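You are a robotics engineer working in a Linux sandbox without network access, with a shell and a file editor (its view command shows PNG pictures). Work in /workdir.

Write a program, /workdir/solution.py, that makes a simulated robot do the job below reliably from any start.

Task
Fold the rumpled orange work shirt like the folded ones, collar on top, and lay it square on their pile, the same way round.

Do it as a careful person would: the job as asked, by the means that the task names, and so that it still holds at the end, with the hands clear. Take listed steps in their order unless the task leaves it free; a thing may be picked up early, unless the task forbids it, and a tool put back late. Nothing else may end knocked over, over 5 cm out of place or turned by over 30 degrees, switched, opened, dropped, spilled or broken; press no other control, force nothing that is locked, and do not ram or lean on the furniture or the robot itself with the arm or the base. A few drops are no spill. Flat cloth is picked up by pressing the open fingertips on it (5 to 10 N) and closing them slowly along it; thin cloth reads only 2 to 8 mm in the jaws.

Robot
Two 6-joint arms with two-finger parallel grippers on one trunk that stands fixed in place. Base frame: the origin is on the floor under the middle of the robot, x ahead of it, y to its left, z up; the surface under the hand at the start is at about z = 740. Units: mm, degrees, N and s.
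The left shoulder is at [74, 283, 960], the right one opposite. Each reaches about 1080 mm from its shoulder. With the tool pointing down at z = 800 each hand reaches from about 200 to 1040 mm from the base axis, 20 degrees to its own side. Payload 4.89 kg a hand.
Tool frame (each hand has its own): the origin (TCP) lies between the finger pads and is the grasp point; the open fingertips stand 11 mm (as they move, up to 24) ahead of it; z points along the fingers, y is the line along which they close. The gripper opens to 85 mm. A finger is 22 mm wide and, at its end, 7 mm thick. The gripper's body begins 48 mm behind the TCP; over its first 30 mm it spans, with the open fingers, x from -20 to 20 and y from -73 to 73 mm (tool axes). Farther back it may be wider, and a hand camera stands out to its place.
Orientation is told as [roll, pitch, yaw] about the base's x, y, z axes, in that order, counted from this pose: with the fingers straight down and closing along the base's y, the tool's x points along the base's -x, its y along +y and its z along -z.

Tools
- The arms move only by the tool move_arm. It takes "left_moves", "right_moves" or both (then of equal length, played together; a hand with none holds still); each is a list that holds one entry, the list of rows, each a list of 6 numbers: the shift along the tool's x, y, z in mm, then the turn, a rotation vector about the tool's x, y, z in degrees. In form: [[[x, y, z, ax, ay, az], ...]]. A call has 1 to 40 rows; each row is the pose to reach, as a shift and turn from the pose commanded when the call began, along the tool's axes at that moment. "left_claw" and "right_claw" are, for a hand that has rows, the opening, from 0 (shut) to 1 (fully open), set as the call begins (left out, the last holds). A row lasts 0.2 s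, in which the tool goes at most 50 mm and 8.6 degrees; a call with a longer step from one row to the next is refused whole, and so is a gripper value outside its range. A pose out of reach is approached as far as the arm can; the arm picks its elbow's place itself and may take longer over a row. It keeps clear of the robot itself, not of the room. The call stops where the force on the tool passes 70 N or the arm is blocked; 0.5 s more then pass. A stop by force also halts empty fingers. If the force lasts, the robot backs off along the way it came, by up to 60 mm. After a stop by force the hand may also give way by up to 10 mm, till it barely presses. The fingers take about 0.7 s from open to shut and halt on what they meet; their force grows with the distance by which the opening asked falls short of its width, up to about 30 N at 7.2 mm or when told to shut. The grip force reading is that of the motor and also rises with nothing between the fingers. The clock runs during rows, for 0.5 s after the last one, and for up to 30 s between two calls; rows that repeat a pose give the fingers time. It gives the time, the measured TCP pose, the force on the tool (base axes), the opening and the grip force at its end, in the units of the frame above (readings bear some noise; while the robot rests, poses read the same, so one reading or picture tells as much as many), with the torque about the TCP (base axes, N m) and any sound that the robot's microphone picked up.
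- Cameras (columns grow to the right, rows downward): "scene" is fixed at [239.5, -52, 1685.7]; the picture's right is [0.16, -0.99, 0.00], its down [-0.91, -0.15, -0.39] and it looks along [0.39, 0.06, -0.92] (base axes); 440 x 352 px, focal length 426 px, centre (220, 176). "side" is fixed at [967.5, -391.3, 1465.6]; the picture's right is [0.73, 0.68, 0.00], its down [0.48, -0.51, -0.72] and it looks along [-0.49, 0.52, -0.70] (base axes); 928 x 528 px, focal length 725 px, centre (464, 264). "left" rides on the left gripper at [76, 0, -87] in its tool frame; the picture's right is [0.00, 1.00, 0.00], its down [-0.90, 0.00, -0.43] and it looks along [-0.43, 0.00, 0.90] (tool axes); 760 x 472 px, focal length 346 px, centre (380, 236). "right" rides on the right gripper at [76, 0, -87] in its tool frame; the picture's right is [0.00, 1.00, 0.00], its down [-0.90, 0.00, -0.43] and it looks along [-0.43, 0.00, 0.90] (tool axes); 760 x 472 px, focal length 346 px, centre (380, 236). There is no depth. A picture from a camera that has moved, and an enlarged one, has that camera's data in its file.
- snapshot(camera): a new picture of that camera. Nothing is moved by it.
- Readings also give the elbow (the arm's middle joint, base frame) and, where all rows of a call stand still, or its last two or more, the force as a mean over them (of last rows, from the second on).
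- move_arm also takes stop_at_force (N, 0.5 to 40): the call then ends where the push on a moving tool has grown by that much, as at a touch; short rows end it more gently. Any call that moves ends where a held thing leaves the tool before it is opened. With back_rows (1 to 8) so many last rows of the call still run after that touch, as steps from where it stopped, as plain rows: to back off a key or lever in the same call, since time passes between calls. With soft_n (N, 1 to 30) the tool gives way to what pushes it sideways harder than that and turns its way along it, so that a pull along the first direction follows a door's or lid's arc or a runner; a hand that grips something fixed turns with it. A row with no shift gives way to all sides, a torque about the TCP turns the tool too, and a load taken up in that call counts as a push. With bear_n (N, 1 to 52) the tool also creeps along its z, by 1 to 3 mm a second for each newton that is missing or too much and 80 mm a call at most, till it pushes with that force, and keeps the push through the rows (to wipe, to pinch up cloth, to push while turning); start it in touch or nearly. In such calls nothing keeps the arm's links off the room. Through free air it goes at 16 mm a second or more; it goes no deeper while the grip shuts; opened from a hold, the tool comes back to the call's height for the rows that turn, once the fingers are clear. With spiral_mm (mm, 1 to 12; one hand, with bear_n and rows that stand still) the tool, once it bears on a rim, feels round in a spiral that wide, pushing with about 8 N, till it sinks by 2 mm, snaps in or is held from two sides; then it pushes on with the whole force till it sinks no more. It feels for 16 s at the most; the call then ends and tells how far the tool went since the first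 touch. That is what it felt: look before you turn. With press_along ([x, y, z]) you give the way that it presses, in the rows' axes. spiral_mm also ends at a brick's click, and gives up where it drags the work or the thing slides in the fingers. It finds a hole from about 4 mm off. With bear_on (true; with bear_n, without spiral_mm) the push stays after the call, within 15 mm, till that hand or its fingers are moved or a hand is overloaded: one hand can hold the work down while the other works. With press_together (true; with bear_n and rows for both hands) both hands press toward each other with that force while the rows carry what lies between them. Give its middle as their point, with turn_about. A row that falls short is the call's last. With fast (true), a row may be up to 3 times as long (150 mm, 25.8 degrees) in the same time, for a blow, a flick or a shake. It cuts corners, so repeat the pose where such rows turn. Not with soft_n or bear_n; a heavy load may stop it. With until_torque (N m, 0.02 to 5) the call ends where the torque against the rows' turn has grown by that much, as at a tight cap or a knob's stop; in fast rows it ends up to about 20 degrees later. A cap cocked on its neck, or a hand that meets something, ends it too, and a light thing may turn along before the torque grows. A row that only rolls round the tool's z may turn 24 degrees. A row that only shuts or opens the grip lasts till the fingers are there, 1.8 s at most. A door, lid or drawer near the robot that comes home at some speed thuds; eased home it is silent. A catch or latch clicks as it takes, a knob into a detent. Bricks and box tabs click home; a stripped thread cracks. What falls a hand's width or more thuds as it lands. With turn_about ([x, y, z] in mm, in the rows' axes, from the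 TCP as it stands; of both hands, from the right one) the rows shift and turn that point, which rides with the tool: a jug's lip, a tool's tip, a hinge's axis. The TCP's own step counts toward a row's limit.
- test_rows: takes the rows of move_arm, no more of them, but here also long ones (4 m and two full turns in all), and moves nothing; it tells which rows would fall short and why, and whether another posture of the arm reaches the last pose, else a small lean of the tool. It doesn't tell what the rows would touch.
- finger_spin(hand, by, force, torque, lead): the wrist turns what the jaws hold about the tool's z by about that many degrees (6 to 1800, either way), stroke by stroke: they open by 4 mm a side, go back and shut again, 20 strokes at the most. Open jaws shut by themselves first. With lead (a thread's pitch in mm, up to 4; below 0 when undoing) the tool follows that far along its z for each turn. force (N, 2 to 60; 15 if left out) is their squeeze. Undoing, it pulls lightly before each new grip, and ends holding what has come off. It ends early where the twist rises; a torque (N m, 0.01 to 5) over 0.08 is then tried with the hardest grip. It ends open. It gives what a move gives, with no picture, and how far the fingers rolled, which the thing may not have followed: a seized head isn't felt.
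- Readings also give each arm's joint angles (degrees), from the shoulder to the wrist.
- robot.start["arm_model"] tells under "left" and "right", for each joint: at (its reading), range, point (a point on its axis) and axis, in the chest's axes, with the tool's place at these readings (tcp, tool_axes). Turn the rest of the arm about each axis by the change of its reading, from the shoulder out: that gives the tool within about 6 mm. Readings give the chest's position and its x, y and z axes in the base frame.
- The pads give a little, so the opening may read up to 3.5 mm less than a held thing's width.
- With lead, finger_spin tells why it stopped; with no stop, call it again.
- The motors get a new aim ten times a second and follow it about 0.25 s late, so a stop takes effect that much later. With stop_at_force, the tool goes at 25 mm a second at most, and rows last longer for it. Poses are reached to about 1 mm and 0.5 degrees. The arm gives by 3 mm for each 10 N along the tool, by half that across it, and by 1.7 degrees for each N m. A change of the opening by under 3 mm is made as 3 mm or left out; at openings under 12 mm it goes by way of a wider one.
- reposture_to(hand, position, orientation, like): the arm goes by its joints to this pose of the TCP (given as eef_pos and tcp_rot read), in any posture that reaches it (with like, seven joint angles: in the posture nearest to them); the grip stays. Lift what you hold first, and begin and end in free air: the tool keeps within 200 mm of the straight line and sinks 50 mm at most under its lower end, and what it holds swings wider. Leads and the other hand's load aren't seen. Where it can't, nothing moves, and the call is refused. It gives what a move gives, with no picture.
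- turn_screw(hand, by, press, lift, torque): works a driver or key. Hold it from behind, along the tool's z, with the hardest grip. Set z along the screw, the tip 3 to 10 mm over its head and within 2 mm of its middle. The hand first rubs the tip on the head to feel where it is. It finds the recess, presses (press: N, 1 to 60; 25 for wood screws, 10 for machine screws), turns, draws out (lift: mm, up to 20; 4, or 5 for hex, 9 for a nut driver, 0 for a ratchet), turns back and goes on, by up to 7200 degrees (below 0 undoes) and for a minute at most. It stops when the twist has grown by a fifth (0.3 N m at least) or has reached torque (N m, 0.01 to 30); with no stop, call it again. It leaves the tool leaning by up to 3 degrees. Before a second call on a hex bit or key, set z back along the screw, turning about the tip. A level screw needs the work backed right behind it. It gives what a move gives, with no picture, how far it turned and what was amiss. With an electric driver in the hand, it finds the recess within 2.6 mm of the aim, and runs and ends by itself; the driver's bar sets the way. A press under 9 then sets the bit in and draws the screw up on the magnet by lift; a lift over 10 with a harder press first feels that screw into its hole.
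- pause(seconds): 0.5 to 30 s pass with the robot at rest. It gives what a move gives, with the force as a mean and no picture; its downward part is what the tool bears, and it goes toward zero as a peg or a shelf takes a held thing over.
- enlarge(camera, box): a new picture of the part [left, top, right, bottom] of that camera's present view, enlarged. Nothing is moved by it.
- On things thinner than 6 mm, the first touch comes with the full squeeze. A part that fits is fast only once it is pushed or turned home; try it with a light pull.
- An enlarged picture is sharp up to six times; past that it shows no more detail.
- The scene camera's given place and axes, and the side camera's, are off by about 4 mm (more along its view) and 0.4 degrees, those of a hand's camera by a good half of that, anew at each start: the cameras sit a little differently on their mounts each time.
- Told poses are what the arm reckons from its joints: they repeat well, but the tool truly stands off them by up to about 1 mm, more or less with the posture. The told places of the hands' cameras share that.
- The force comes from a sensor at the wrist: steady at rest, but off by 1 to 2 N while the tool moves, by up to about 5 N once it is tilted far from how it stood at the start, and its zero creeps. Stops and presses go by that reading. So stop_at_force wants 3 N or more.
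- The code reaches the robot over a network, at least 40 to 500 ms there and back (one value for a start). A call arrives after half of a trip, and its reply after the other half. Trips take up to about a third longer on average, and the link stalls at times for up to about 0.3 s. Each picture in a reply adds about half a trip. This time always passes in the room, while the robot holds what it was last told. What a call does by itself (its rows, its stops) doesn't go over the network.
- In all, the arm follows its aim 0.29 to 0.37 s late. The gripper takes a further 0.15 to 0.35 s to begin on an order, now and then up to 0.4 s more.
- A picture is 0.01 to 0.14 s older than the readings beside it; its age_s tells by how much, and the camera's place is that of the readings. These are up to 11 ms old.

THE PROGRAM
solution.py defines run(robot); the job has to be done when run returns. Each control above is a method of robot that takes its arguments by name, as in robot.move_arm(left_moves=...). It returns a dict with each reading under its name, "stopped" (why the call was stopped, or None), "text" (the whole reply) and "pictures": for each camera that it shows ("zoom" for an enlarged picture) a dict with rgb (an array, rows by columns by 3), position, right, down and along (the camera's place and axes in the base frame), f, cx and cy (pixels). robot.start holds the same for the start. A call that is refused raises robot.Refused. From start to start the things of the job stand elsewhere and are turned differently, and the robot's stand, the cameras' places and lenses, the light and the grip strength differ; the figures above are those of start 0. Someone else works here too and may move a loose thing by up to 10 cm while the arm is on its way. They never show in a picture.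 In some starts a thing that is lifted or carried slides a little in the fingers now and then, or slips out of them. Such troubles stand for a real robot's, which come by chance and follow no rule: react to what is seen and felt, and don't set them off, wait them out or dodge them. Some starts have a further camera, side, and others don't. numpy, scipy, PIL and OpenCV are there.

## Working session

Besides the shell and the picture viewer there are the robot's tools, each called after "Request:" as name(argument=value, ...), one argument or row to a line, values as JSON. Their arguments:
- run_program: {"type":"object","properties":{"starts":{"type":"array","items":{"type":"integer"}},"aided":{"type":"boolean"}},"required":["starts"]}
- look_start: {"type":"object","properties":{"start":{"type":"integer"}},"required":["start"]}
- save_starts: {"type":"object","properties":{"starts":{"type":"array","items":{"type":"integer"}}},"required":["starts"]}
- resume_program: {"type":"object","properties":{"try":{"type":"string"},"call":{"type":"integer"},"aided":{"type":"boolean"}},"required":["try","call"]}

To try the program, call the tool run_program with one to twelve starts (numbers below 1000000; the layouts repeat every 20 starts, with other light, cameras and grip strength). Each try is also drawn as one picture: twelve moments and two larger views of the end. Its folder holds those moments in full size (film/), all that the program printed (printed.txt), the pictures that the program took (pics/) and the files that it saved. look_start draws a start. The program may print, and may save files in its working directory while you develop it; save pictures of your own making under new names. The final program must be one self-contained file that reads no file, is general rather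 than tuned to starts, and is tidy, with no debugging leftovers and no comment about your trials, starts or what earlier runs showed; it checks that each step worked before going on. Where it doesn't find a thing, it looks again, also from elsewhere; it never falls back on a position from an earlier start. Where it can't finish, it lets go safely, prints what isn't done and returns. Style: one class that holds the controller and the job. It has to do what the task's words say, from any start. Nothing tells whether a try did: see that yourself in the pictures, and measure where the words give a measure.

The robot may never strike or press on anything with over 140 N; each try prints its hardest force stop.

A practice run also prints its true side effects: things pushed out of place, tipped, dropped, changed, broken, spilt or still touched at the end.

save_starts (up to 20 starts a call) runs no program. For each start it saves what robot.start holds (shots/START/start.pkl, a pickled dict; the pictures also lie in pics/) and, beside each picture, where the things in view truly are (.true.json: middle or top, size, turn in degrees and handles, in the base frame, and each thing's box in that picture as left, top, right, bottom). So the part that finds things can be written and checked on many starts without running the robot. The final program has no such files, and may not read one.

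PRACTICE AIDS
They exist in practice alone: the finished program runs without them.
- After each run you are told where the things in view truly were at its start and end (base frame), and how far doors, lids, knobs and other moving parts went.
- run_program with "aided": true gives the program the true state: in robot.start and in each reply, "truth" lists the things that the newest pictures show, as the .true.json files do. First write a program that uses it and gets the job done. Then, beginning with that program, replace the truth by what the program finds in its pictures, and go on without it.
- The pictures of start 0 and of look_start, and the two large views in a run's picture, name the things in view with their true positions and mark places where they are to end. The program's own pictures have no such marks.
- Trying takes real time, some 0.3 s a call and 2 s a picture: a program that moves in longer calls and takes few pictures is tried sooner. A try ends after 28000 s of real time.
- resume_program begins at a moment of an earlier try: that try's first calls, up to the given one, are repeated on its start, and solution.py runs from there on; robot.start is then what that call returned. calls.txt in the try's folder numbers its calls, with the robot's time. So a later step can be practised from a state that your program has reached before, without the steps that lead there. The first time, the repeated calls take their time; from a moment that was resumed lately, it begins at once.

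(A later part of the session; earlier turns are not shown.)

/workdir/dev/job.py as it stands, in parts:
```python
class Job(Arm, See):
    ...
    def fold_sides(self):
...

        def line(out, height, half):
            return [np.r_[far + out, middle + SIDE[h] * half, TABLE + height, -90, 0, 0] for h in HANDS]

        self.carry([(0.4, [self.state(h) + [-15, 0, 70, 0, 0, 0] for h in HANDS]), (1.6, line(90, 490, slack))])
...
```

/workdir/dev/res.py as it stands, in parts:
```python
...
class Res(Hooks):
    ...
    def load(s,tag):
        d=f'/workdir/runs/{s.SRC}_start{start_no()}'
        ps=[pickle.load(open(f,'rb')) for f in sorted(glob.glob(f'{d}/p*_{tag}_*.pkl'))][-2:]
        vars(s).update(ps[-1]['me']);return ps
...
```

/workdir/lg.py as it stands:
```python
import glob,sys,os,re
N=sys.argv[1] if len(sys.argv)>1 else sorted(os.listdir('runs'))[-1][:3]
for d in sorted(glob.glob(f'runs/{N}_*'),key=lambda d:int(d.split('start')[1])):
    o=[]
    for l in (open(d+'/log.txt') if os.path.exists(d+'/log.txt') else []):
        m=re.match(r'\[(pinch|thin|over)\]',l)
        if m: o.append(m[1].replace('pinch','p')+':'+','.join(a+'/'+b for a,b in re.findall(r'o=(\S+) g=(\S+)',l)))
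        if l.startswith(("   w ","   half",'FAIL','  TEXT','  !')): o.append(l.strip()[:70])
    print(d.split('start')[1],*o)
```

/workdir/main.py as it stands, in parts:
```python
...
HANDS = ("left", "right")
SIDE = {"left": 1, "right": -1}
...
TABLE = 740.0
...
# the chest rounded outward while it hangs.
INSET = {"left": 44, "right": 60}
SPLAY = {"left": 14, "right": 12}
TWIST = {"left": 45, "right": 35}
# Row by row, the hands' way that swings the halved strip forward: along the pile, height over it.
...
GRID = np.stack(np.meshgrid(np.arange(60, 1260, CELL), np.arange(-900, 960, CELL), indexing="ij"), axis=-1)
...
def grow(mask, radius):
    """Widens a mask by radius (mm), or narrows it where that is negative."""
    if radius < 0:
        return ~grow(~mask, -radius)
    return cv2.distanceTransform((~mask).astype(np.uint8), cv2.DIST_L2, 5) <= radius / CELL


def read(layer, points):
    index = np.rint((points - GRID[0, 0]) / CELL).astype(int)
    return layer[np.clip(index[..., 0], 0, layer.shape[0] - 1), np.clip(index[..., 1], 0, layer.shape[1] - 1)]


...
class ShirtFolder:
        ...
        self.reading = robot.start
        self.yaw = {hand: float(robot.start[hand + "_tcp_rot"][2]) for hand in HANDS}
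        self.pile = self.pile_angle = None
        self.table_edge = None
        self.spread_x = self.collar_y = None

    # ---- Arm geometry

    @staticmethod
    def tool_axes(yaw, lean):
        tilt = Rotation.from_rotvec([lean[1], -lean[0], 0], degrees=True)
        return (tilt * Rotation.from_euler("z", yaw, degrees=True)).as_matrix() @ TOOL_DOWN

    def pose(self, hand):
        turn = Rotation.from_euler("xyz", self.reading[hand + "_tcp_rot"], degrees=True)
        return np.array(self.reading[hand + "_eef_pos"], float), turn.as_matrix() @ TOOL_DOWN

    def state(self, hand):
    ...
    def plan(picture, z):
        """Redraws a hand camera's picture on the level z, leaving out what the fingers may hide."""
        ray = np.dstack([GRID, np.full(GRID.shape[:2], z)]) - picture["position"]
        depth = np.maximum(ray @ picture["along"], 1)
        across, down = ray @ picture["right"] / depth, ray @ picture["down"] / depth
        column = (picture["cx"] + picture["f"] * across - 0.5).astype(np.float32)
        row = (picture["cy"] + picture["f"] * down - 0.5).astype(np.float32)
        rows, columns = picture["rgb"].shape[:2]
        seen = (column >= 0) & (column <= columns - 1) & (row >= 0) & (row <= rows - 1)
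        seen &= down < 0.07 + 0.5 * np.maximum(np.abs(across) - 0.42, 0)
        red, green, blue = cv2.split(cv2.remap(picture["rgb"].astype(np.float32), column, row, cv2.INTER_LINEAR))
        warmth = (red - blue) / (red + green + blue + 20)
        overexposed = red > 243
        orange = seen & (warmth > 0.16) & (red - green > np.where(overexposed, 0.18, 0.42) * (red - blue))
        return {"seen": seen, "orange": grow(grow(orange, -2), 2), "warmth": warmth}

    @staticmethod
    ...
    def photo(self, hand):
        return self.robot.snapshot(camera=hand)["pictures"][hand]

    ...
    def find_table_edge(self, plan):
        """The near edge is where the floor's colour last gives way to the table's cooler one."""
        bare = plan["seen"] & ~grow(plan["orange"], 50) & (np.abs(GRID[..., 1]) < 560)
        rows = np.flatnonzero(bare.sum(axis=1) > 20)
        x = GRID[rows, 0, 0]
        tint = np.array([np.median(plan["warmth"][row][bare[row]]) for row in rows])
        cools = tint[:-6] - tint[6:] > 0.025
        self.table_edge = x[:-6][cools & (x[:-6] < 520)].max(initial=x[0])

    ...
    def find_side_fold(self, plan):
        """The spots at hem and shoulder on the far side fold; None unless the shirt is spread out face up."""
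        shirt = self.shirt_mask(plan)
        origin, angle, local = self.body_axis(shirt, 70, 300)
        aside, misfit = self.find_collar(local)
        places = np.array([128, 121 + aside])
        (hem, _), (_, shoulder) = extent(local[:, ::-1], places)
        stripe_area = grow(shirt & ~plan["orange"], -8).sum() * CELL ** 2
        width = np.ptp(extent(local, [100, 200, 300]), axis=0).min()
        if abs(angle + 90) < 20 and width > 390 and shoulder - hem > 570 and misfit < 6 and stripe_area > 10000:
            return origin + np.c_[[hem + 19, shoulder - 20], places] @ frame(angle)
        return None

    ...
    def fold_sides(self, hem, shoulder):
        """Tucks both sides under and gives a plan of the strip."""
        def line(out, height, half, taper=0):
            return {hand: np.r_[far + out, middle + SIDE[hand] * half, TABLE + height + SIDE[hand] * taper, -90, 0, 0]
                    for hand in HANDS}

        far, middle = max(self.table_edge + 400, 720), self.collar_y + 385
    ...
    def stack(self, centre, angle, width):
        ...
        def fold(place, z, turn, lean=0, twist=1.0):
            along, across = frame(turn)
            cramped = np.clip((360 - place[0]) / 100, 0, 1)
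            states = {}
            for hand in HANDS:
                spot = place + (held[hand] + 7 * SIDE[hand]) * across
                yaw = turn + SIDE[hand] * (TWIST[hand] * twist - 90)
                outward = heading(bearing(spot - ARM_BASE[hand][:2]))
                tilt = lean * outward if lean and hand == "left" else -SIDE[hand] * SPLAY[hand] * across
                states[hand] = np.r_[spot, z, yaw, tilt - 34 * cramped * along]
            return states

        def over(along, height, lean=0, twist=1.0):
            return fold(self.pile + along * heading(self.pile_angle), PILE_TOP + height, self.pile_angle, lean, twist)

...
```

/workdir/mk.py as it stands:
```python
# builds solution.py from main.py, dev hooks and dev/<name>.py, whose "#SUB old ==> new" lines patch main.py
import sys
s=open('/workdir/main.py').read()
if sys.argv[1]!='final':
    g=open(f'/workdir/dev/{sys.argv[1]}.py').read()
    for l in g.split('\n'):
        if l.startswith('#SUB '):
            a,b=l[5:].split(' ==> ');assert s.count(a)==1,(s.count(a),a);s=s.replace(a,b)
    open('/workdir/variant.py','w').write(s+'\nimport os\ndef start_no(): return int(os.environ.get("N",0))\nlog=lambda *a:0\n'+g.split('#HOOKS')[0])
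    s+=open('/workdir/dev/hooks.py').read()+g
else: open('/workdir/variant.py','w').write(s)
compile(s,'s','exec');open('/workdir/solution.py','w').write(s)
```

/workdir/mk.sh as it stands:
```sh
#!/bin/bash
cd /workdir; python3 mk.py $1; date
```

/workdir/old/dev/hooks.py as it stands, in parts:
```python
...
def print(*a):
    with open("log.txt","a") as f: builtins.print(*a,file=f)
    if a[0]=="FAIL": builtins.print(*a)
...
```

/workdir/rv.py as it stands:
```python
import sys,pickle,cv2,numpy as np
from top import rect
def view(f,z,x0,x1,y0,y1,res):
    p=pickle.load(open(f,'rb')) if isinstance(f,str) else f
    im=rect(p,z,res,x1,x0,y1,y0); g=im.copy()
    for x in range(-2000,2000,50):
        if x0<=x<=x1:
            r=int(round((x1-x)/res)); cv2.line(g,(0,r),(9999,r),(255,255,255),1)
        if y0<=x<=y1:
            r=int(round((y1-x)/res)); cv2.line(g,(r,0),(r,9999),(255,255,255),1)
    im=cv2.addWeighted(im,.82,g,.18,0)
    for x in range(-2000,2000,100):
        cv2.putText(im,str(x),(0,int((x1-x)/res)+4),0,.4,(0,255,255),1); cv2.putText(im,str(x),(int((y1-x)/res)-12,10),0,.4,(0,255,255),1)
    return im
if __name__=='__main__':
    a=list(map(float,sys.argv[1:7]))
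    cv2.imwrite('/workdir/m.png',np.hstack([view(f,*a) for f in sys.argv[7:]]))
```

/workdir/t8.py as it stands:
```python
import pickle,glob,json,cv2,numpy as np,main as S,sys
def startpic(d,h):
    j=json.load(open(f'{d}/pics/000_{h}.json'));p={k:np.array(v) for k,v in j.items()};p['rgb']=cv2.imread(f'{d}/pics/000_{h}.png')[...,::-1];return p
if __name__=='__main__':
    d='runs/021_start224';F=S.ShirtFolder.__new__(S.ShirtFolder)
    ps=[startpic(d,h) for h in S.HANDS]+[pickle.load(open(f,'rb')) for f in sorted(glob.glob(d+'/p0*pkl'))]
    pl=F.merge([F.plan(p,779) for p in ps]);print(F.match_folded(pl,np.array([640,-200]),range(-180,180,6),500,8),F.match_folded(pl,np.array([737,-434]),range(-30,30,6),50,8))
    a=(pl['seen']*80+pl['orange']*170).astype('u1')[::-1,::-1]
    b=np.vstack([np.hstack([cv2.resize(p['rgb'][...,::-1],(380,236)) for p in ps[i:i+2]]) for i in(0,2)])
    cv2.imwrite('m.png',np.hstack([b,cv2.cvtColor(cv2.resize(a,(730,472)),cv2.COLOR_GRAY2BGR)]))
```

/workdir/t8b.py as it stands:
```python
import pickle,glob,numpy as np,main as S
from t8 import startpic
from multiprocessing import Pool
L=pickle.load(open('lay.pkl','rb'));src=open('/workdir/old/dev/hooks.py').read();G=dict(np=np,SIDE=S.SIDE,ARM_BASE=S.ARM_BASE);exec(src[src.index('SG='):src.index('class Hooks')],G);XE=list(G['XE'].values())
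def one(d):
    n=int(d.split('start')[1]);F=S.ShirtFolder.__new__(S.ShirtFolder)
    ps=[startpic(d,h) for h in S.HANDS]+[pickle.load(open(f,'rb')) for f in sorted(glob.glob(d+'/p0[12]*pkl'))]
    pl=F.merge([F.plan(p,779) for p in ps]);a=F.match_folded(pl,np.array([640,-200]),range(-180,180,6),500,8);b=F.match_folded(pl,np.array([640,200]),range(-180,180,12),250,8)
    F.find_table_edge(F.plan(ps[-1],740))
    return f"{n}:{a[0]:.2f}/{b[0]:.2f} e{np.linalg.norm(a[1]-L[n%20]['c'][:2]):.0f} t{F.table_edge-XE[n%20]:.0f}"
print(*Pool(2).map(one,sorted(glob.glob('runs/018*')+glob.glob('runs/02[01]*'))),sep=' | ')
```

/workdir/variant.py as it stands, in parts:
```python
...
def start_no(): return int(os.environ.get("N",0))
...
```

View /workdir/m.png

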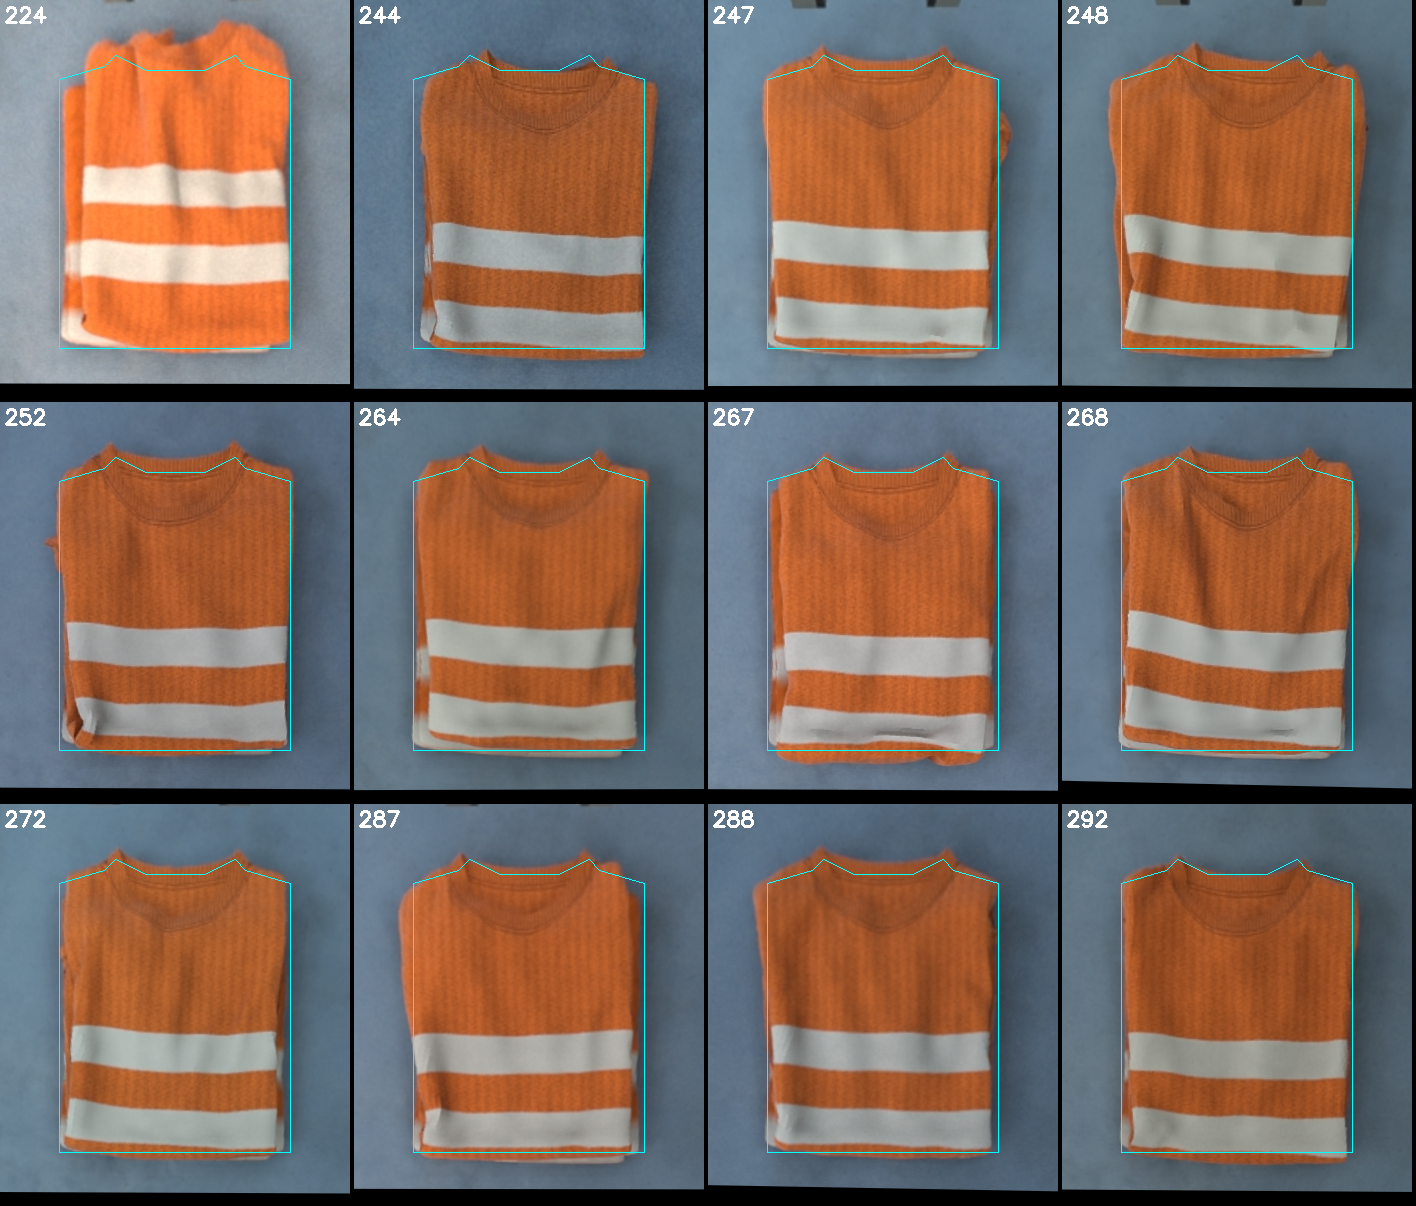

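```bash
cd /workdir && python3 - <<'E'
import pickle,glob,cv2,numpy as np,main as S
d='runs/025_start224';F=S.ShirtFolder.__new__(S.ShirtFolder)
p=pickle.load(open(glob.glob(d+'/*strip_left*')[0],'rb'));a=p['rgb'].astype(float);r,g,b=a.transpose(2,0,1)
w=(r-b)/(r+g+b+20);h=(r-g)/np.maximum(r-b,1)
for y in range(10,260,30): print(y,p['rgb'][y,380],w[y,380].round(2),h[y,380].round(2),p['rgb'][y,200])
q=pickle.load(open('runs/018_start106/p02_survey_right.pkl','rb'))
cv2.imwrite('m.png',np.hstack([p['rgb'][:280,:,::-1],q['rgb'][:280,:,::-1]]))
E
```

```text
10 [255 254 255] 0.0 1.0 [254 255 249]
40 [231 251 253] -0.03 -20.0 [255 255 255]
70 [253 209 109] 0.24 0.31 [252 255 254]
100 [253 228 114] 0.23 0.18 [255 255 255]
130 [255 229 116] 0.22 0.19 [255 254 255]
160 [255 234 117] 0.22 0.15 [174 174 171]
190 [255 233 116] 0.22 0.16 [140 142 139]
220 [255 217 111] 0.24 0.26 [61 64 59]
250 [253 208 105] 0.25 0.3 [163 163 164]
```

View /workdir/m.png

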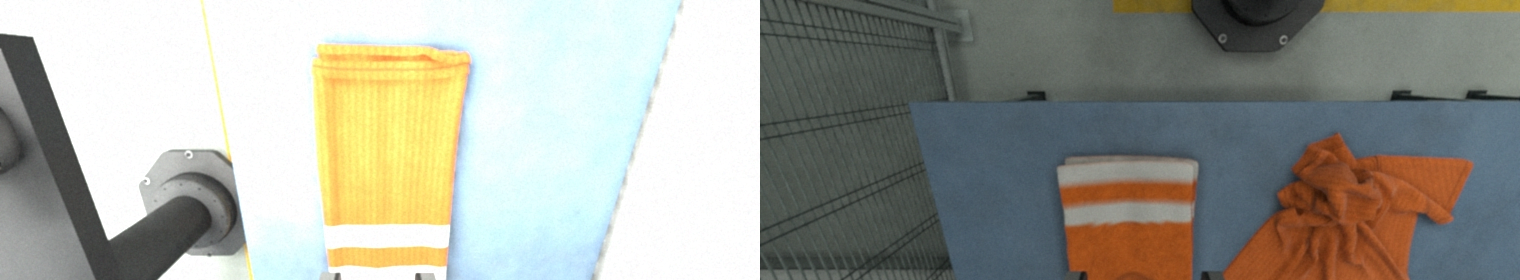

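```bash
cd /workdir && python3 - <<'E'
s=open('main.py').read()
def rep(a,b):
    global s
    assert s.count(a)==1,a
    s=s.replace(a,b)
rep("""        overexposed = red > 243
        orange = seen & (warmth > 0.16) & (red - green > np.where(overexposed, 0.18, 0.42) * (red - blue))
        return {"seen": seen, "orange": grow(grow(orange, -2), 2), "warmth": warmth}
""","""        orange = (warmth > 0.16) & (red - green > 0.42 * (red - blue))
        overexposed = (warmth > 0.11) & (red > 240) & (GRID[..., 0] > (self.table_edge or 0))
        return {"seen": seen, "orange": grow(grow(seen & (orange | overexposed), -2), 2), "warmth": warmth}
""")
rep("""    @staticmethod
    def plan(picture, z):""","""    def plan(self, picture, z):""")
rep('~grow(plan["orange"], 50)','~grow(plan["orange"], 70)')
rep('np.median(plan["warmth"][row][bare[row]])','np.percentile(plan["warmth"][row][bare[row]], 35)')
rep('INSET = {"left": 44, "right": 60}','INSET = {"left": 70, "right": 68}')
rep('SPLAY = {"left": 14, "right": 12}','SPLAY = {"left": 17, "right": 16}')
rep('TWIST = {"left": 45, "right": 35}','TWIST = {"left": 28, "right": 18}')
rep("held[hand] + 7 * SIDE[hand]","held[hand] + 4 * SIDE[hand]")
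rep("places = np.array([128, 121 + aside])","places = np.array([130, 127 + aside])")
open('main.py','w').write(s)
E
sed -i 's/F=S.ShirtFolder.__new__(S.ShirtFolder)/F=S.ShirtFolder.__new__(S.ShirtFolder);F.table_edge=None/' t8b.py ms.py
python3 t8b.py | sed 's/:[0-9./]* e[0-9]*//g'; grep -n "line(-285" -A2 main.py; grep -n "line(-2" -A2 runs/016_start2/solution.py | head
```

```text
101 t-14 | 102 t-8 | 104 t-4 | 106 t-10 | 108 t-6 | 112 t-2 | 113 t-6 | 114 t-8 | 115 t8 | 116 t-2 | 117 t0 | 119 t-18 | 127 t-4 | 128 t-6 | 132 t-8 | 136 t-4 | 147 t-2 | 148 t-4 | 152 t-4 | 156 t4 | 167 t-2 | 168 t-8 | 172 t-6 | 176 t-2 | 184 t-10 | 187 t-6 | 188 t-4 | 192 t-4 | 204 t-4 | 207 t-4 | 208 t-6 | 212 t-8 | 224 t-2 | 227 t-4 | 228 t-2 | 232 t-4
584:        self.carry([(0.4, line(65, 467, half)), (0.8, line(-55, 367, half)), (1.4, line(-285, 176, half, 8)),
585-                    (0.6, line(-380, 164, half, 11)), (0.2, line(-375, 159, half, 11)), (1.4, line(-178, 52, half)),
586-                    (1.2, line(-30, 35, half)), (0.2, line(-5, 24, half)), (0.4, line(0, 14, half - 12))])
444:        self.carry([(0.4, line(65, 467, half)), (0.8, line(-55, 367, half)), (1.4, line(-290, 182, half)), (0.6, line(-385, 170, half)),
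445-                    (0.2, line(-380, 165, half)), (1.4, line(-180, 52, half)), (1.2, line(-30, 35, half)), (0.2, line(-5, 24, half)),
446-                    (0.4, line(0, 14, half - 12))])
```

```bash
cd /workdir && python3 - <<'E'
s=open('main.py').read()
def rep(a,b):
    global s
    assert s.count(a)==1,a
    s=s.replace(a,b)
rep("places = np.array([130, 127 + aside])","places = np.array([128, 128 + aside])")
rep("""(1.4, line(-285, 176, half, 8)),
                    (0.6, line(-380, 164, half, 11)), (0.2, line(-375, 159, half, 11)), (1.4, line(-178, 52, half)),
                    (1.2, line(-30, 35, half)), (0.2, line(-5, 24, half)), (0.4, line(0, 14, half - 12))])""","""(1.4, line(-290, 182, half)),
                    (0.6, line(-385, 170, half)), (0.2, line(-380, 165, half)), (1.4, line(-180, 52, half)),
                    (1.2, line(-30, 35, half)), (0.2, line(-5, 24, half)), (0.4, line(0, 14, half - 12))])""")
rep("""        def line(out, height, half, taper=0):
            return {hand: np.r_[far + out, middle + SIDE[hand] * half, TABLE + height + SIDE[hand] * taper, -90, 0, 0]
                    for hand in HANDS}
""","""        def line(out, height, half):
            return {hand: np.r_[far + out, middle + SIDE[hand] * half, TABLE + height, -90, 0, 0] for hand in HANDS}
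""")
open('main.py','w').write(s)
E
cat > dev/g5.py <<'E'

#HOOKS
class X(Hooks):
    def put_down(s): raise RuntimeError('stop')
ShirtFolder=X
E
sed -i 's/-90,250$/-90,257/' dry.py
./mk.sh g5; C=1 python3 dry.py "range(20)"
```

```text
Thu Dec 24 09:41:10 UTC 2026
stack:612 {'q6': (-174, 11, 9)}
stack>pinch:265 {'q6': (-174, 11, 0)}
stack>pinch:266 {'q6': (-174, 11, 0)}
stack:616 {'clear': ((27, 'w2', 'tool'), 3, 10)}
stack:624 {'clear': ((42, 'w2', 'elbow'), 9, 3)}
stack:627 {'D': (-813, 7, 5)}
```

Request:
run_program(
  starts=[300,302,303,305,309,310,311,314,315,316,318,319],
)

```text
start 300: the program ran to its end; ended at 132 s after 58 calls; force stops 0; side effects: none; picture: runs/026_start300/film.png
truly, at the start (base frame, mm): orange work shirt middle [629.0, 27.0, 759.0], its own corners (two of the hem, then the upper outer ends) [[885.0, 308.0, 742.0], [886.0, -183.0, 742.0], [582.0, -128.0, 741.0], [421.0, 181.0, 741.0]], the middle of its top edge [500.0, -132.0, 747.0], 52% lying open; folded work shirt middle [710.0, -471.0, 769.0], turned -97.0 degrees; folded work shirt middle [715.0, -471.0, 749.0], turned -99.0 degrees
truly, at the end (base frame, mm): orange work shirt middle [702.0, -479.0, 794.0], its own corners (two of the hem, then the upper outer ends) [[840.0, -388.0, 786.0], [810.0, -579.0, 794.0], [795.0, -511.0, 786.0], [802.0, -527.0, 798.0]], the middle of its top edge [881.0, -506.0, 781.0], 27% lying open
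The shirt lies folded on the pile.

start 302: the program ran to its end; ended at 153 s after 68 calls; force stops 0; side effects: none; picture: runs/026_start302/film.png
truly, at the start (base frame, mm): orange work shirt middle [598.0, 104.0, 759.0], its own corners (two of the hem, then the upper outer ends) [[903.0, 332.0, 742.0], [812.0, -150.0, 742.0], [524.0, -40.0, 741.0], [423.0, 294.0, 741.0]], the middle of its top edge [442.0, -29.0, 747.0], 52% lying open; folded work shirt middle [750.0, -348.0, 769.0], turned -104.0 degrees; folded work shirt middle [753.0, -340.0, 749.0], turned -107.0 degrees
truly, at the end (base frame, mm): orange work shirt middle [734.0, -344.0, 793.0], its own corners (two of the hem, then the upper outer ends) [[893.0, -272.0, 789.0], [841.0, -495.0, 798.0], [834.0, -415.0, 789.0], [801.0, -400.0, 793.0]], the middle of its top edge [901.0, -365.0, 781.0], 28% lying open
The shirt lies folded on the pile.

start 303: the program ran to its end; ended at 143 s after 63 calls; force stops 0; side effects: none; picture: runs/026_start303/film.png
truly, at the start (base frame, mm): orange work shirt middle [665.0, 62.0, 759.0], its own corners (two of the hem, then the upper outer ends) [[965.0, 296.0, 742.0], [884.0, -188.0, 742.0], [593.0, -83.0, 741.0], [486.0, 249.0, 741.0]], the middle of its top edge [512.0, -74.0, 747.0], 52% lying open; folded work shirt middle [774.0, -449.0, 769.0], turned -98.0 degrees; folded work shirt middle [778.0, -448.0, 749.0], turned -101.0 degrees
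truly, at the end (base frame, mm): orange work shirt middle [760.0, -463.0, 797.0], its own corners (two of the hem, then the upper outer ends) [[892.0, -419.0, 784.0], [876.0, -547.0, 784.0], [858.0, -505.0, 785.0], [839.0, -519.0, 805.0]], the middle of its top edge [939.0, -473.0, 785.0], 25% lying open
The shirt lies folded on the pile.

start 305: the program ran to its end; ended at 132 s after 63 calls; force stops 0; side effects: none; picture: runs/026_start305/film.png
truly, at the start (base frame, mm): orange work shirt middle [525.0, 53.0, 759.0], its own corners (two of the hem, then the upper outer ends) [[815.0, 299.0, 742.0], [754.0, -188.0, 742.0], [459.0, -95.0, 741.0], [338.0, 232.0, 741.0]], the middle of its top edge [377.0, -90.0, 747.0], 52% lying open; folded work shirt middle [491.0, -420.0, 769.0], turned -97.0 degrees; folded work shirt middle [496.0, -421.0, 749.0], turned -99.0 degrees
truly, at the end (base frame, mm): orange work shirt middle [486.0, -423.0, 791.0], its own corners (two of the hem, then the upper outer ends) [[628.0, -342.0, 788.0], [597.0, -550.0, 788.0], [589.0, -464.0, 785.0], [581.0, -473.0, 792.0]], the middle of its top edge [667.0, -445.0, 781.0], 29% lying open
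The shirt lies folded on the pile.

start 309: the program ran to its end; ended at 127 s after 60 calls; force stops 0; side effects: none; picture: runs/026_start309/film.png
truly, at the start (base frame, mm): orange work shirt middle [469.0, 8.0, 759.0], its own corners (two of the hem, then the upper outer ends) [[781.0, 226.0, 742.0], [674.0, -253.0, 742.0], [389.0, -133.0, 741.0], [300.0, 204.0, 741.0]], the middle of its top edge [308.0, -119.0, 747.0], 52% lying open; folded work shirt middle [417.0, -513.0, 769.0], turned -92.0 degrees; folded work shirt middle [423.0, -512.0, 749.0], turned -94.0 degrees
truly, at the end (base frame, mm): orange work shirt middle [399.0, -512.0, 792.0], its own corners (two of the hem, then the upper outer ends) [[538.0, -430.0, 787.0], [516.0, -614.0, 790.0], [504.0, -532.0, 790.0], [505.0, -520.0, 800.0]], the middle of its top edge [580.0, -518.0, 781.0], 28% lying open
The shirt lies folded on the pile.

start 310: the program ran to its end; ended at 168 s after 70 calls; force stops 0; side effects: none; picture: runs/026_start310/film.png
truly, at the start (base frame, mm): orange work shirt middle [636.0, -46.0, 759.0], its own corners (two of the hem, then the upper outer ends) [[938.0, 186.0, 742.0], [853.0, -297.0, 742.0], [564.0, -190.0, 741.0], [458.0, 142.0, 741.0]], the middle of its top edge [482.0, -180.0, 747.0], 52% lying open; folded work shirt middle [751.0, -522.0, 769.0], turned -85.0 degrees; folded work shirt middle [754.0, -513.0, 749.0], turned -88.0 degrees
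truly, at the end (base frame, mm): orange work shirt middle [728.0, -528.0, 794.0], its own corners (two of the hem, then the upper outer ends) [[854.0, -443.0, 782.0], [852.0, -614.0, 793.0], [823.0, -524.0, 785.0], [831.0, -570.0, 800.0]], the middle of its top edge [915.0, -521.0, 781.0], 27% lying open
The shirt lies folded on the pile.

start 311: the program ran to its end; ended at 153 s after 63 calls; force stops 0; side effects: none; picture: runs/026_start311/film.png
truly, at the start (base frame, mm): orange work shirt middle [621.0, 242.0, 759.0], its own corners (two of the hem, then the upper outer ends) [[916.0, 482.0, 742.0], [845.0, -3.0, 742.0], [553.0, 95.0, 741.0], [438.0, 424.0, 741.0]], the middle of its top edge [471.0, 102.0, 747.0], 52% lying open; folded work shirt middle [673.0, -249.0, 769.0], turned -84.0 degrees; folded work shirt middle [676.0, -240.0, 749.0], turned -87.0 degrees
truly, at the end (base frame, mm): orange work shirt middle [656.0, -250.0, 791.0], its own corners (two of the hem, then the upper outer ends) [[789.0, -141.0, 781.0], [786.0, -344.0, 786.0], [760.0, -286.0, 784.0], [762.0, -261.0, 792.0]], the middle of its top edge [837.0, -229.0, 781.0], 30% lying open
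The shirt lies folded on the pile.

start 314: the program ran to its end; ended at 103 s after 54 calls; force stops 0; side effects: none; picture: runs/026_start314/film.png
truly, at the start (base frame, mm): orange work shirt middle [545.0, 156.0, 759.0], its own corners (two of the hem, then the upper outer ends) [[838.0, 399.0, 742.0], [771.0, -87.0, 742.0], [478.0, 9.0, 741.0], [360.0, 337.0, 741.0]], the middle of its top edge [396.0, 16.0, 747.0], 52% lying open; folded work shirt middle [575.0, -339.0, 769.0], turned -84.0 degrees; folded work shirt middle [578.0, -329.0, 749.0], turned -86.0 degrees
truly, at the end (base frame, mm): orange work shirt middle [557.0, -346.0, 793.0], its own corners (two of the hem, then the upper outer ends) [[654.0, -235.0, 796.0], [673.0, -434.0, 788.0], [658.0, -330.0, 790.0], [661.0, -394.0, 795.0]], the middle of its top edge [748.0, -338.0, 781.0], 29% lying open
The shirt lies folded on the pile.

start 315: the program ran to its end; ended at 136 s after 60 calls; force stops 0; side effects: none; picture: runs/026_start315/film.png
truly, at the start (base frame, mm): orange work shirt middle [562.0, -14.0, 759.0], its own corners (two of the hem, then the upper outer ends) [[880.0, 195.0, 742.0], [760.0, -281.0, 742.0], [479.0, -154.0, 741.0], [398.0, 186.0, 741.0]], the middle of its top edge [398.0, -138.0, 747.0], 52% lying open; folded work shirt middle [622.0, -498.0, 769.0], turned -85.0 degrees; folded work shirt middle [626.0, -490.0, 749.0], turned -88.0 degrees
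truly, at the end (base frame, mm): orange work shirt middle [621.0, -513.0, 793.0], its own corners (two of the hem, then the upper outer ends) [[752.0, -466.0, 785.0], [743.0, -610.0, 794.0], [720.0, -523.0, 786.0], [725.0, -563.0, 794.0]], the middle of its top edge [805.0, -517.0, 781.0], 28% lying open
The shirt lies folded on the pile.

start 316: the program ran to its end; ended at 103 s after 53 calls; force stops 0; side effects: none; picture: runs/026_start316/film.png
truly, at the start (base frame, mm): orange work shirt middle [603.0, -22.0, 759.0], its own corners (two of the hem, then the upper outer ends) [[883.0, 235.0, 742.0], [841.0, -254.0, 742.0], [543.0, -173.0, 741.0], [409.0, 149.0, 741.0]], the middle of its top edge [461.0, -170.0, 747.0], 52% lying open; folded work shirt middle [645.0, -482.0, 769.0], turned -99.0 degrees; folded work shirt middle [650.0, -480.0, 749.0], turned -102.0 degrees
truly, at the end (base frame, mm): orange work shirt middle [634.0, -482.0, 791.0], its own corners (two of the hem, then the upper outer ends) [[794.0, -406.0, 794.0], [733.0, -605.0, 796.0], [728.0, -523.0, 784.0], [737.0, -513.0, 791.0]], the middle of its top edge [811.0, -510.0, 781.0], 29% lying open
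The shirt lies folded on the pile.

start 318: the program ran to its end; ended at 131 s after 65 calls; force stops 0; side effects: none; picture: runs/026_start318/film.png
truly, at the start (base frame, mm): orange work shirt middle [466.0, 215.0, 759.0], its own corners (two of the hem, then the upper outer ends) [[762.0, 454.0, 742.0], [689.0, -31.0, 742.0], [397.0, 69.0, 741.0], [284.0, 399.0, 741.0]], the middle of its top edge [315.0, 77.0, 747.0], 52% lying open; folded work shirt middle [565.0, -294.0, 769.0], turned -80.0 degrees; folded work shirt middle [567.0, -281.0, 749.0], turned -83.0 degrees
truly, at the end (base frame, mm): orange work shirt middle [546.0, -295.0, 791.0], its own corners (two of the hem, then the upper outer ends) [[658.0, -187.0, 793.0], [674.0, -415.0, 795.0], [637.0, -283.0, 786.0], [667.0, -297.0, 789.0]], the middle of its top edge [732.0, -277.0, 781.0], 30% lying open
The shirt lies folded on the pile.

start 319: the program ran to its end; ended at 125 s after 59 calls; force stops 0; side effects: none; picture: runs/026_start319/film.png
truly, at the start (base frame, mm): orange work shirt middle [671.0, -4.0, 759.0], its own corners (two of the hem, then the upper outer ends) [[960.0, 243.0, 742.0], [901.0, -244.0, 742.0], [606.0, -152.0, 741.0], [483.0, 175.0, 741.0]], the middle of its top edge [524.0, -146.0, 747.0], 52% lying open
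truly, at the end (base frame, mm): orange work shirt middle [685.0, -509.0, 797.0], its own corners (two of the hem, then the upper outer ends) [[817.0, -470.0, 781.0], [784.0, -613.0, 796.0], [775.0, -572.0, 794.0], [782.0, -565.0, 800.0]], the middle of its top edge [863.0, -536.0, 781.0], 25% lying open
The shirt lies folded on the pile.
```

```bash
cd /workdir; python3 lg.py | sed 's/half [0-9]*//g'; python3 ms.py; python3 all.py - end 4 400
```

```text
300 p:3.4/14,3.0/42  p:4.6/42,4.2/42  w 252 p:4.9/42,6.8/16 over:4.6/41,6.8/14 ! pull 4.0 5.8 lean [ 40. -58.]
302 p:3.2/17,3.2/34  p:6.8/20,4.5/42  w 257 thin:4.0/42,4.5/42 p:6.5/22,4.5/42 over:6.0/20,4.5/42 ! pull 2.8 5.4 lean [ 40. -44.]
303 p:3.5/13,3.2/34  p:6.1/14,3.5/22  w 248 p:6.4/18,6.4/27 over:5.2/34,6.1/25 ! pull 4.3 6.5 lean [ 43. -56.]
305 p:3.1/34,3.9/34  p:4.5/34,3.6/34  w 256 p:5.3/23,6.4/15 over:4.8/21,6.4/14 ! pull 0.4 1.9 lean [ 14. -28.]
309 p:3.1/39,3.1/38  p:6.7/17,3.9/38  w 249 p:6.7/22,6.4/23 over:5.9/19,5.9/21 ! pull 2.7 4.5 lean [ 13. -38.]
310 p:3.6/32,3.6/25  p:5.2/32,3.6/32  w 254 thin:3.6/23,6.0/25 p:7.2/16,6.0/25 over:6.4/14,6.0/25 ! pull 3.1 3.1 lean [ 35. -62.]
311 p:3.7/26,3.1/24  p:3.1/37,4.0/37  w 256 p:6.8/18,5.3/37 over:5.9/17,5.3/37 ! pull 3.5 5.0 lean [ 16. -18.]
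314 p:3.3/32,3.3/32  p:5.7/20,3.6/32  w 250 p:6.3/20,8.1/14 over:6.0/19,7.2/12 ! pull 5.2 5.6 lean [ 13. -21.]
315 p:3.7/24,3.7/39  p:6.5/15,3.7/38  w 248 p:4.7/40,6.5/22 over:4.3/39,5.9/20 ! pull 5.0 9.3 lean [ 32. -55.]
316 p:4.0/38,3.6/39  p:6.9/17,3.6/39  w 255 p:6.9/16,6.9/14 over:6.3/15,6.3/13 ! pull 5.1 4.7 lean [ 38. -60.]
318 p:3.9/26,3.6/26  p:3.6/26,3.9/26  w 253 thin:6.3/20,3.9/26 p:6.3/20,8.1/24 over:6.0/19,7.2/22 ! pull 2.4 2.6 lean [  9. -13.]
319 p:3.9/30,3.9/30  p:6.2/16,3.9/30  w 252 p:4.7/30,6.6/15 over:4.3/30,6.2/14 ! pull 4.2 7.0 lean [ 38. -60.]
 300 len 671 w  252  254  252  256  258 collar   0 | L  132  132  133  135  133 R  130  139  139  145  151 | max 135 153 far 191
 302 len 672 w  258  256  258  260  264 collar   2 | L  133  141  146  148  151 R  131  141  142  143  138 | max 152 144 far 176
 303 len 654 w  238  244  248  254  260 collar   4 | L  133  130  132  133  132 R  132  137  141  144  147 | max 134 147 far 184
 305 len 658 w  240  252  258  254  260 collar   0 | L  103  131  136  146  146 R  131  138  146  152  150 | max 147 154 far 192
 309 len 673 w  256  252  250  252  256 collar   0 | L  131  130  136  140  143 R  133  134  142  146  149 | max 144 149 far 181
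 310 len 667 w  250  252  254  254  258 collar   0 | L  134  130  131  133  132 R  129  135  140  144  146 | max 136 146 far 179
 311 len 678 w  256  254  256  256  254 collar   4 | L  129  136  144  154  155 R  138  142  148  151  143 | max 156 153 far 182
 314 len 658 w  248  250  250  254  252 collar   2 | L  127  128  131  128  129 R  136  150  156  159  157 | max 131 160 far 183
 315 len 660 w  242  244  248  256  264 collar  -4 | L  136  134  135  137  136 R  127  143  154  162  168 | max 138 168 far 190
 316 len 664 w  256  256  254  258  264 collar   4 | L  135  139  149  157  159 R  134  140  143  147  137 | max 161 150 far 182
 318 len 658 w  260  256  252  252  256 collar   4 | L  140  144  149  143  138 R  129  135  145  150  144 | max 152 150 far 184
 319 len 661 w  248  250  252  254  262 collar  -6 | L  135  133  134  138  136 R  130  130  133  137  135 | max 138 138 far 196
```

View /workdir/m.png

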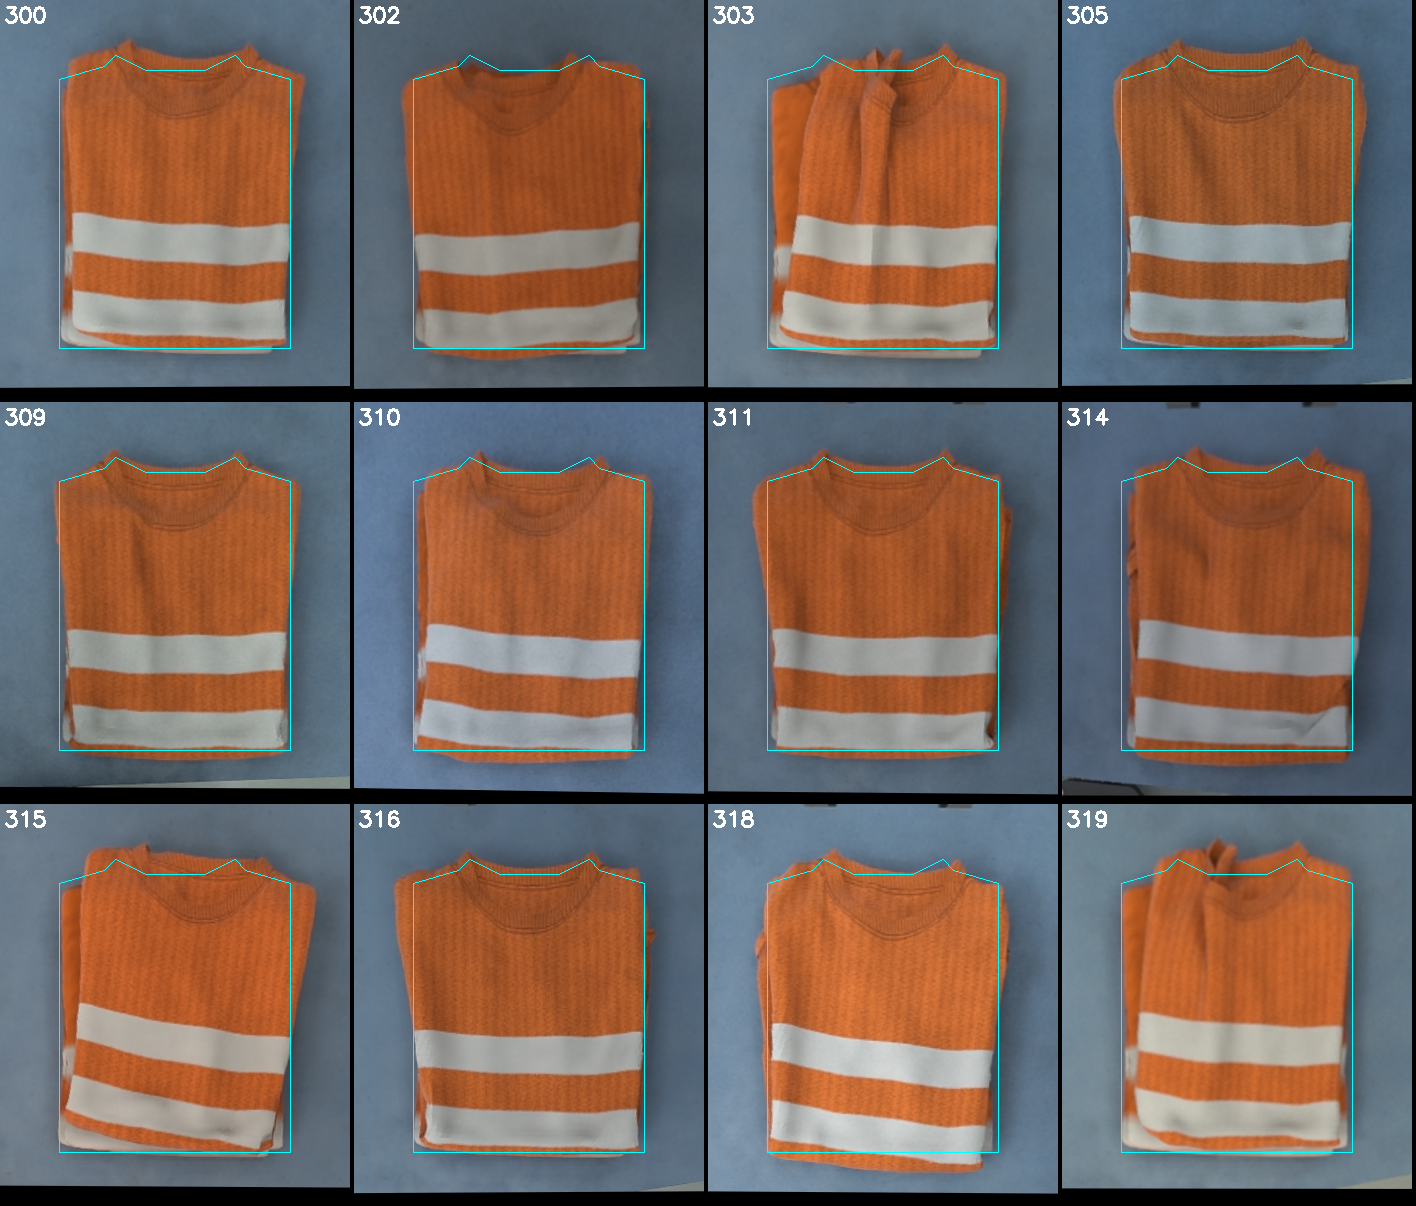

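```bash
cd /workdir && python3 - <<'E'
s=open('main.py').read()
def rep(a,b):
    global s
    assert s.count(a)==1,a
    s=s.replace(a,b)
rep("places = np.array([128, 128 + aside])","places = np.array([129, 124 + aside])")
rep("""(1.4, line(-290, 182, half)),
                    (0.6, line(-385, 170, half)), (0.2, line(-380, 165, half)),""","""(1.4, line(-290, 182, half, 8)),
                    (0.6, line(-385, 170, half, 11)), (0.2, line(-380, 165, half, 11)),""")
rep("""        def line(out, height, half):
            return {hand: np.r_[far + out, middle + SIDE[hand] * half, TABLE + height, -90, 0, 0] for hand in HANDS}
""","""        def line(out, height, half, taper=0):
            return {hand: np.r_[far + out, middle + SIDE[hand] * half, TABLE + height + SIDE[hand] * taper, -90, 0, 0]
                    for hand in HANDS}
""")
rep('INSET = {"left": 70, "right": 68}','INSET = {"left": 62, "right": 66}')
rep('TWIST = {"left": 28, "right": 18}','TWIST = {"left": 32, "right": 12}')
open('main.py','w').write(s)
E
cat > dev/g5.py <<'E'

#SUB claw=0.72, least=4.2 ==> claw=V, least=5.5
#SUB claw=claw + 0.06 * attempt ==> claw=min(claw + 0.06 * attempt, 1)
#SUB over(-153, 28, ==> over(-151 + 40 * (V - 0.72), 28,
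#SUB swing = [over(front + along, height, lean) ==> swing = [over(front + along, height - 40 * (V - 0.72) * (height > 200), lean)
V=[0.82,0.95][start_no()//20%2]
#HOOKS
class X(Hooks):
    def put_down(s): raise RuntimeError('stop')
    def follow_pile(s): super().follow_pile();s.photo('left')
ShirtFolder=X
E
./mk.sh g5
```

```text
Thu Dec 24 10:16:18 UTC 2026
```

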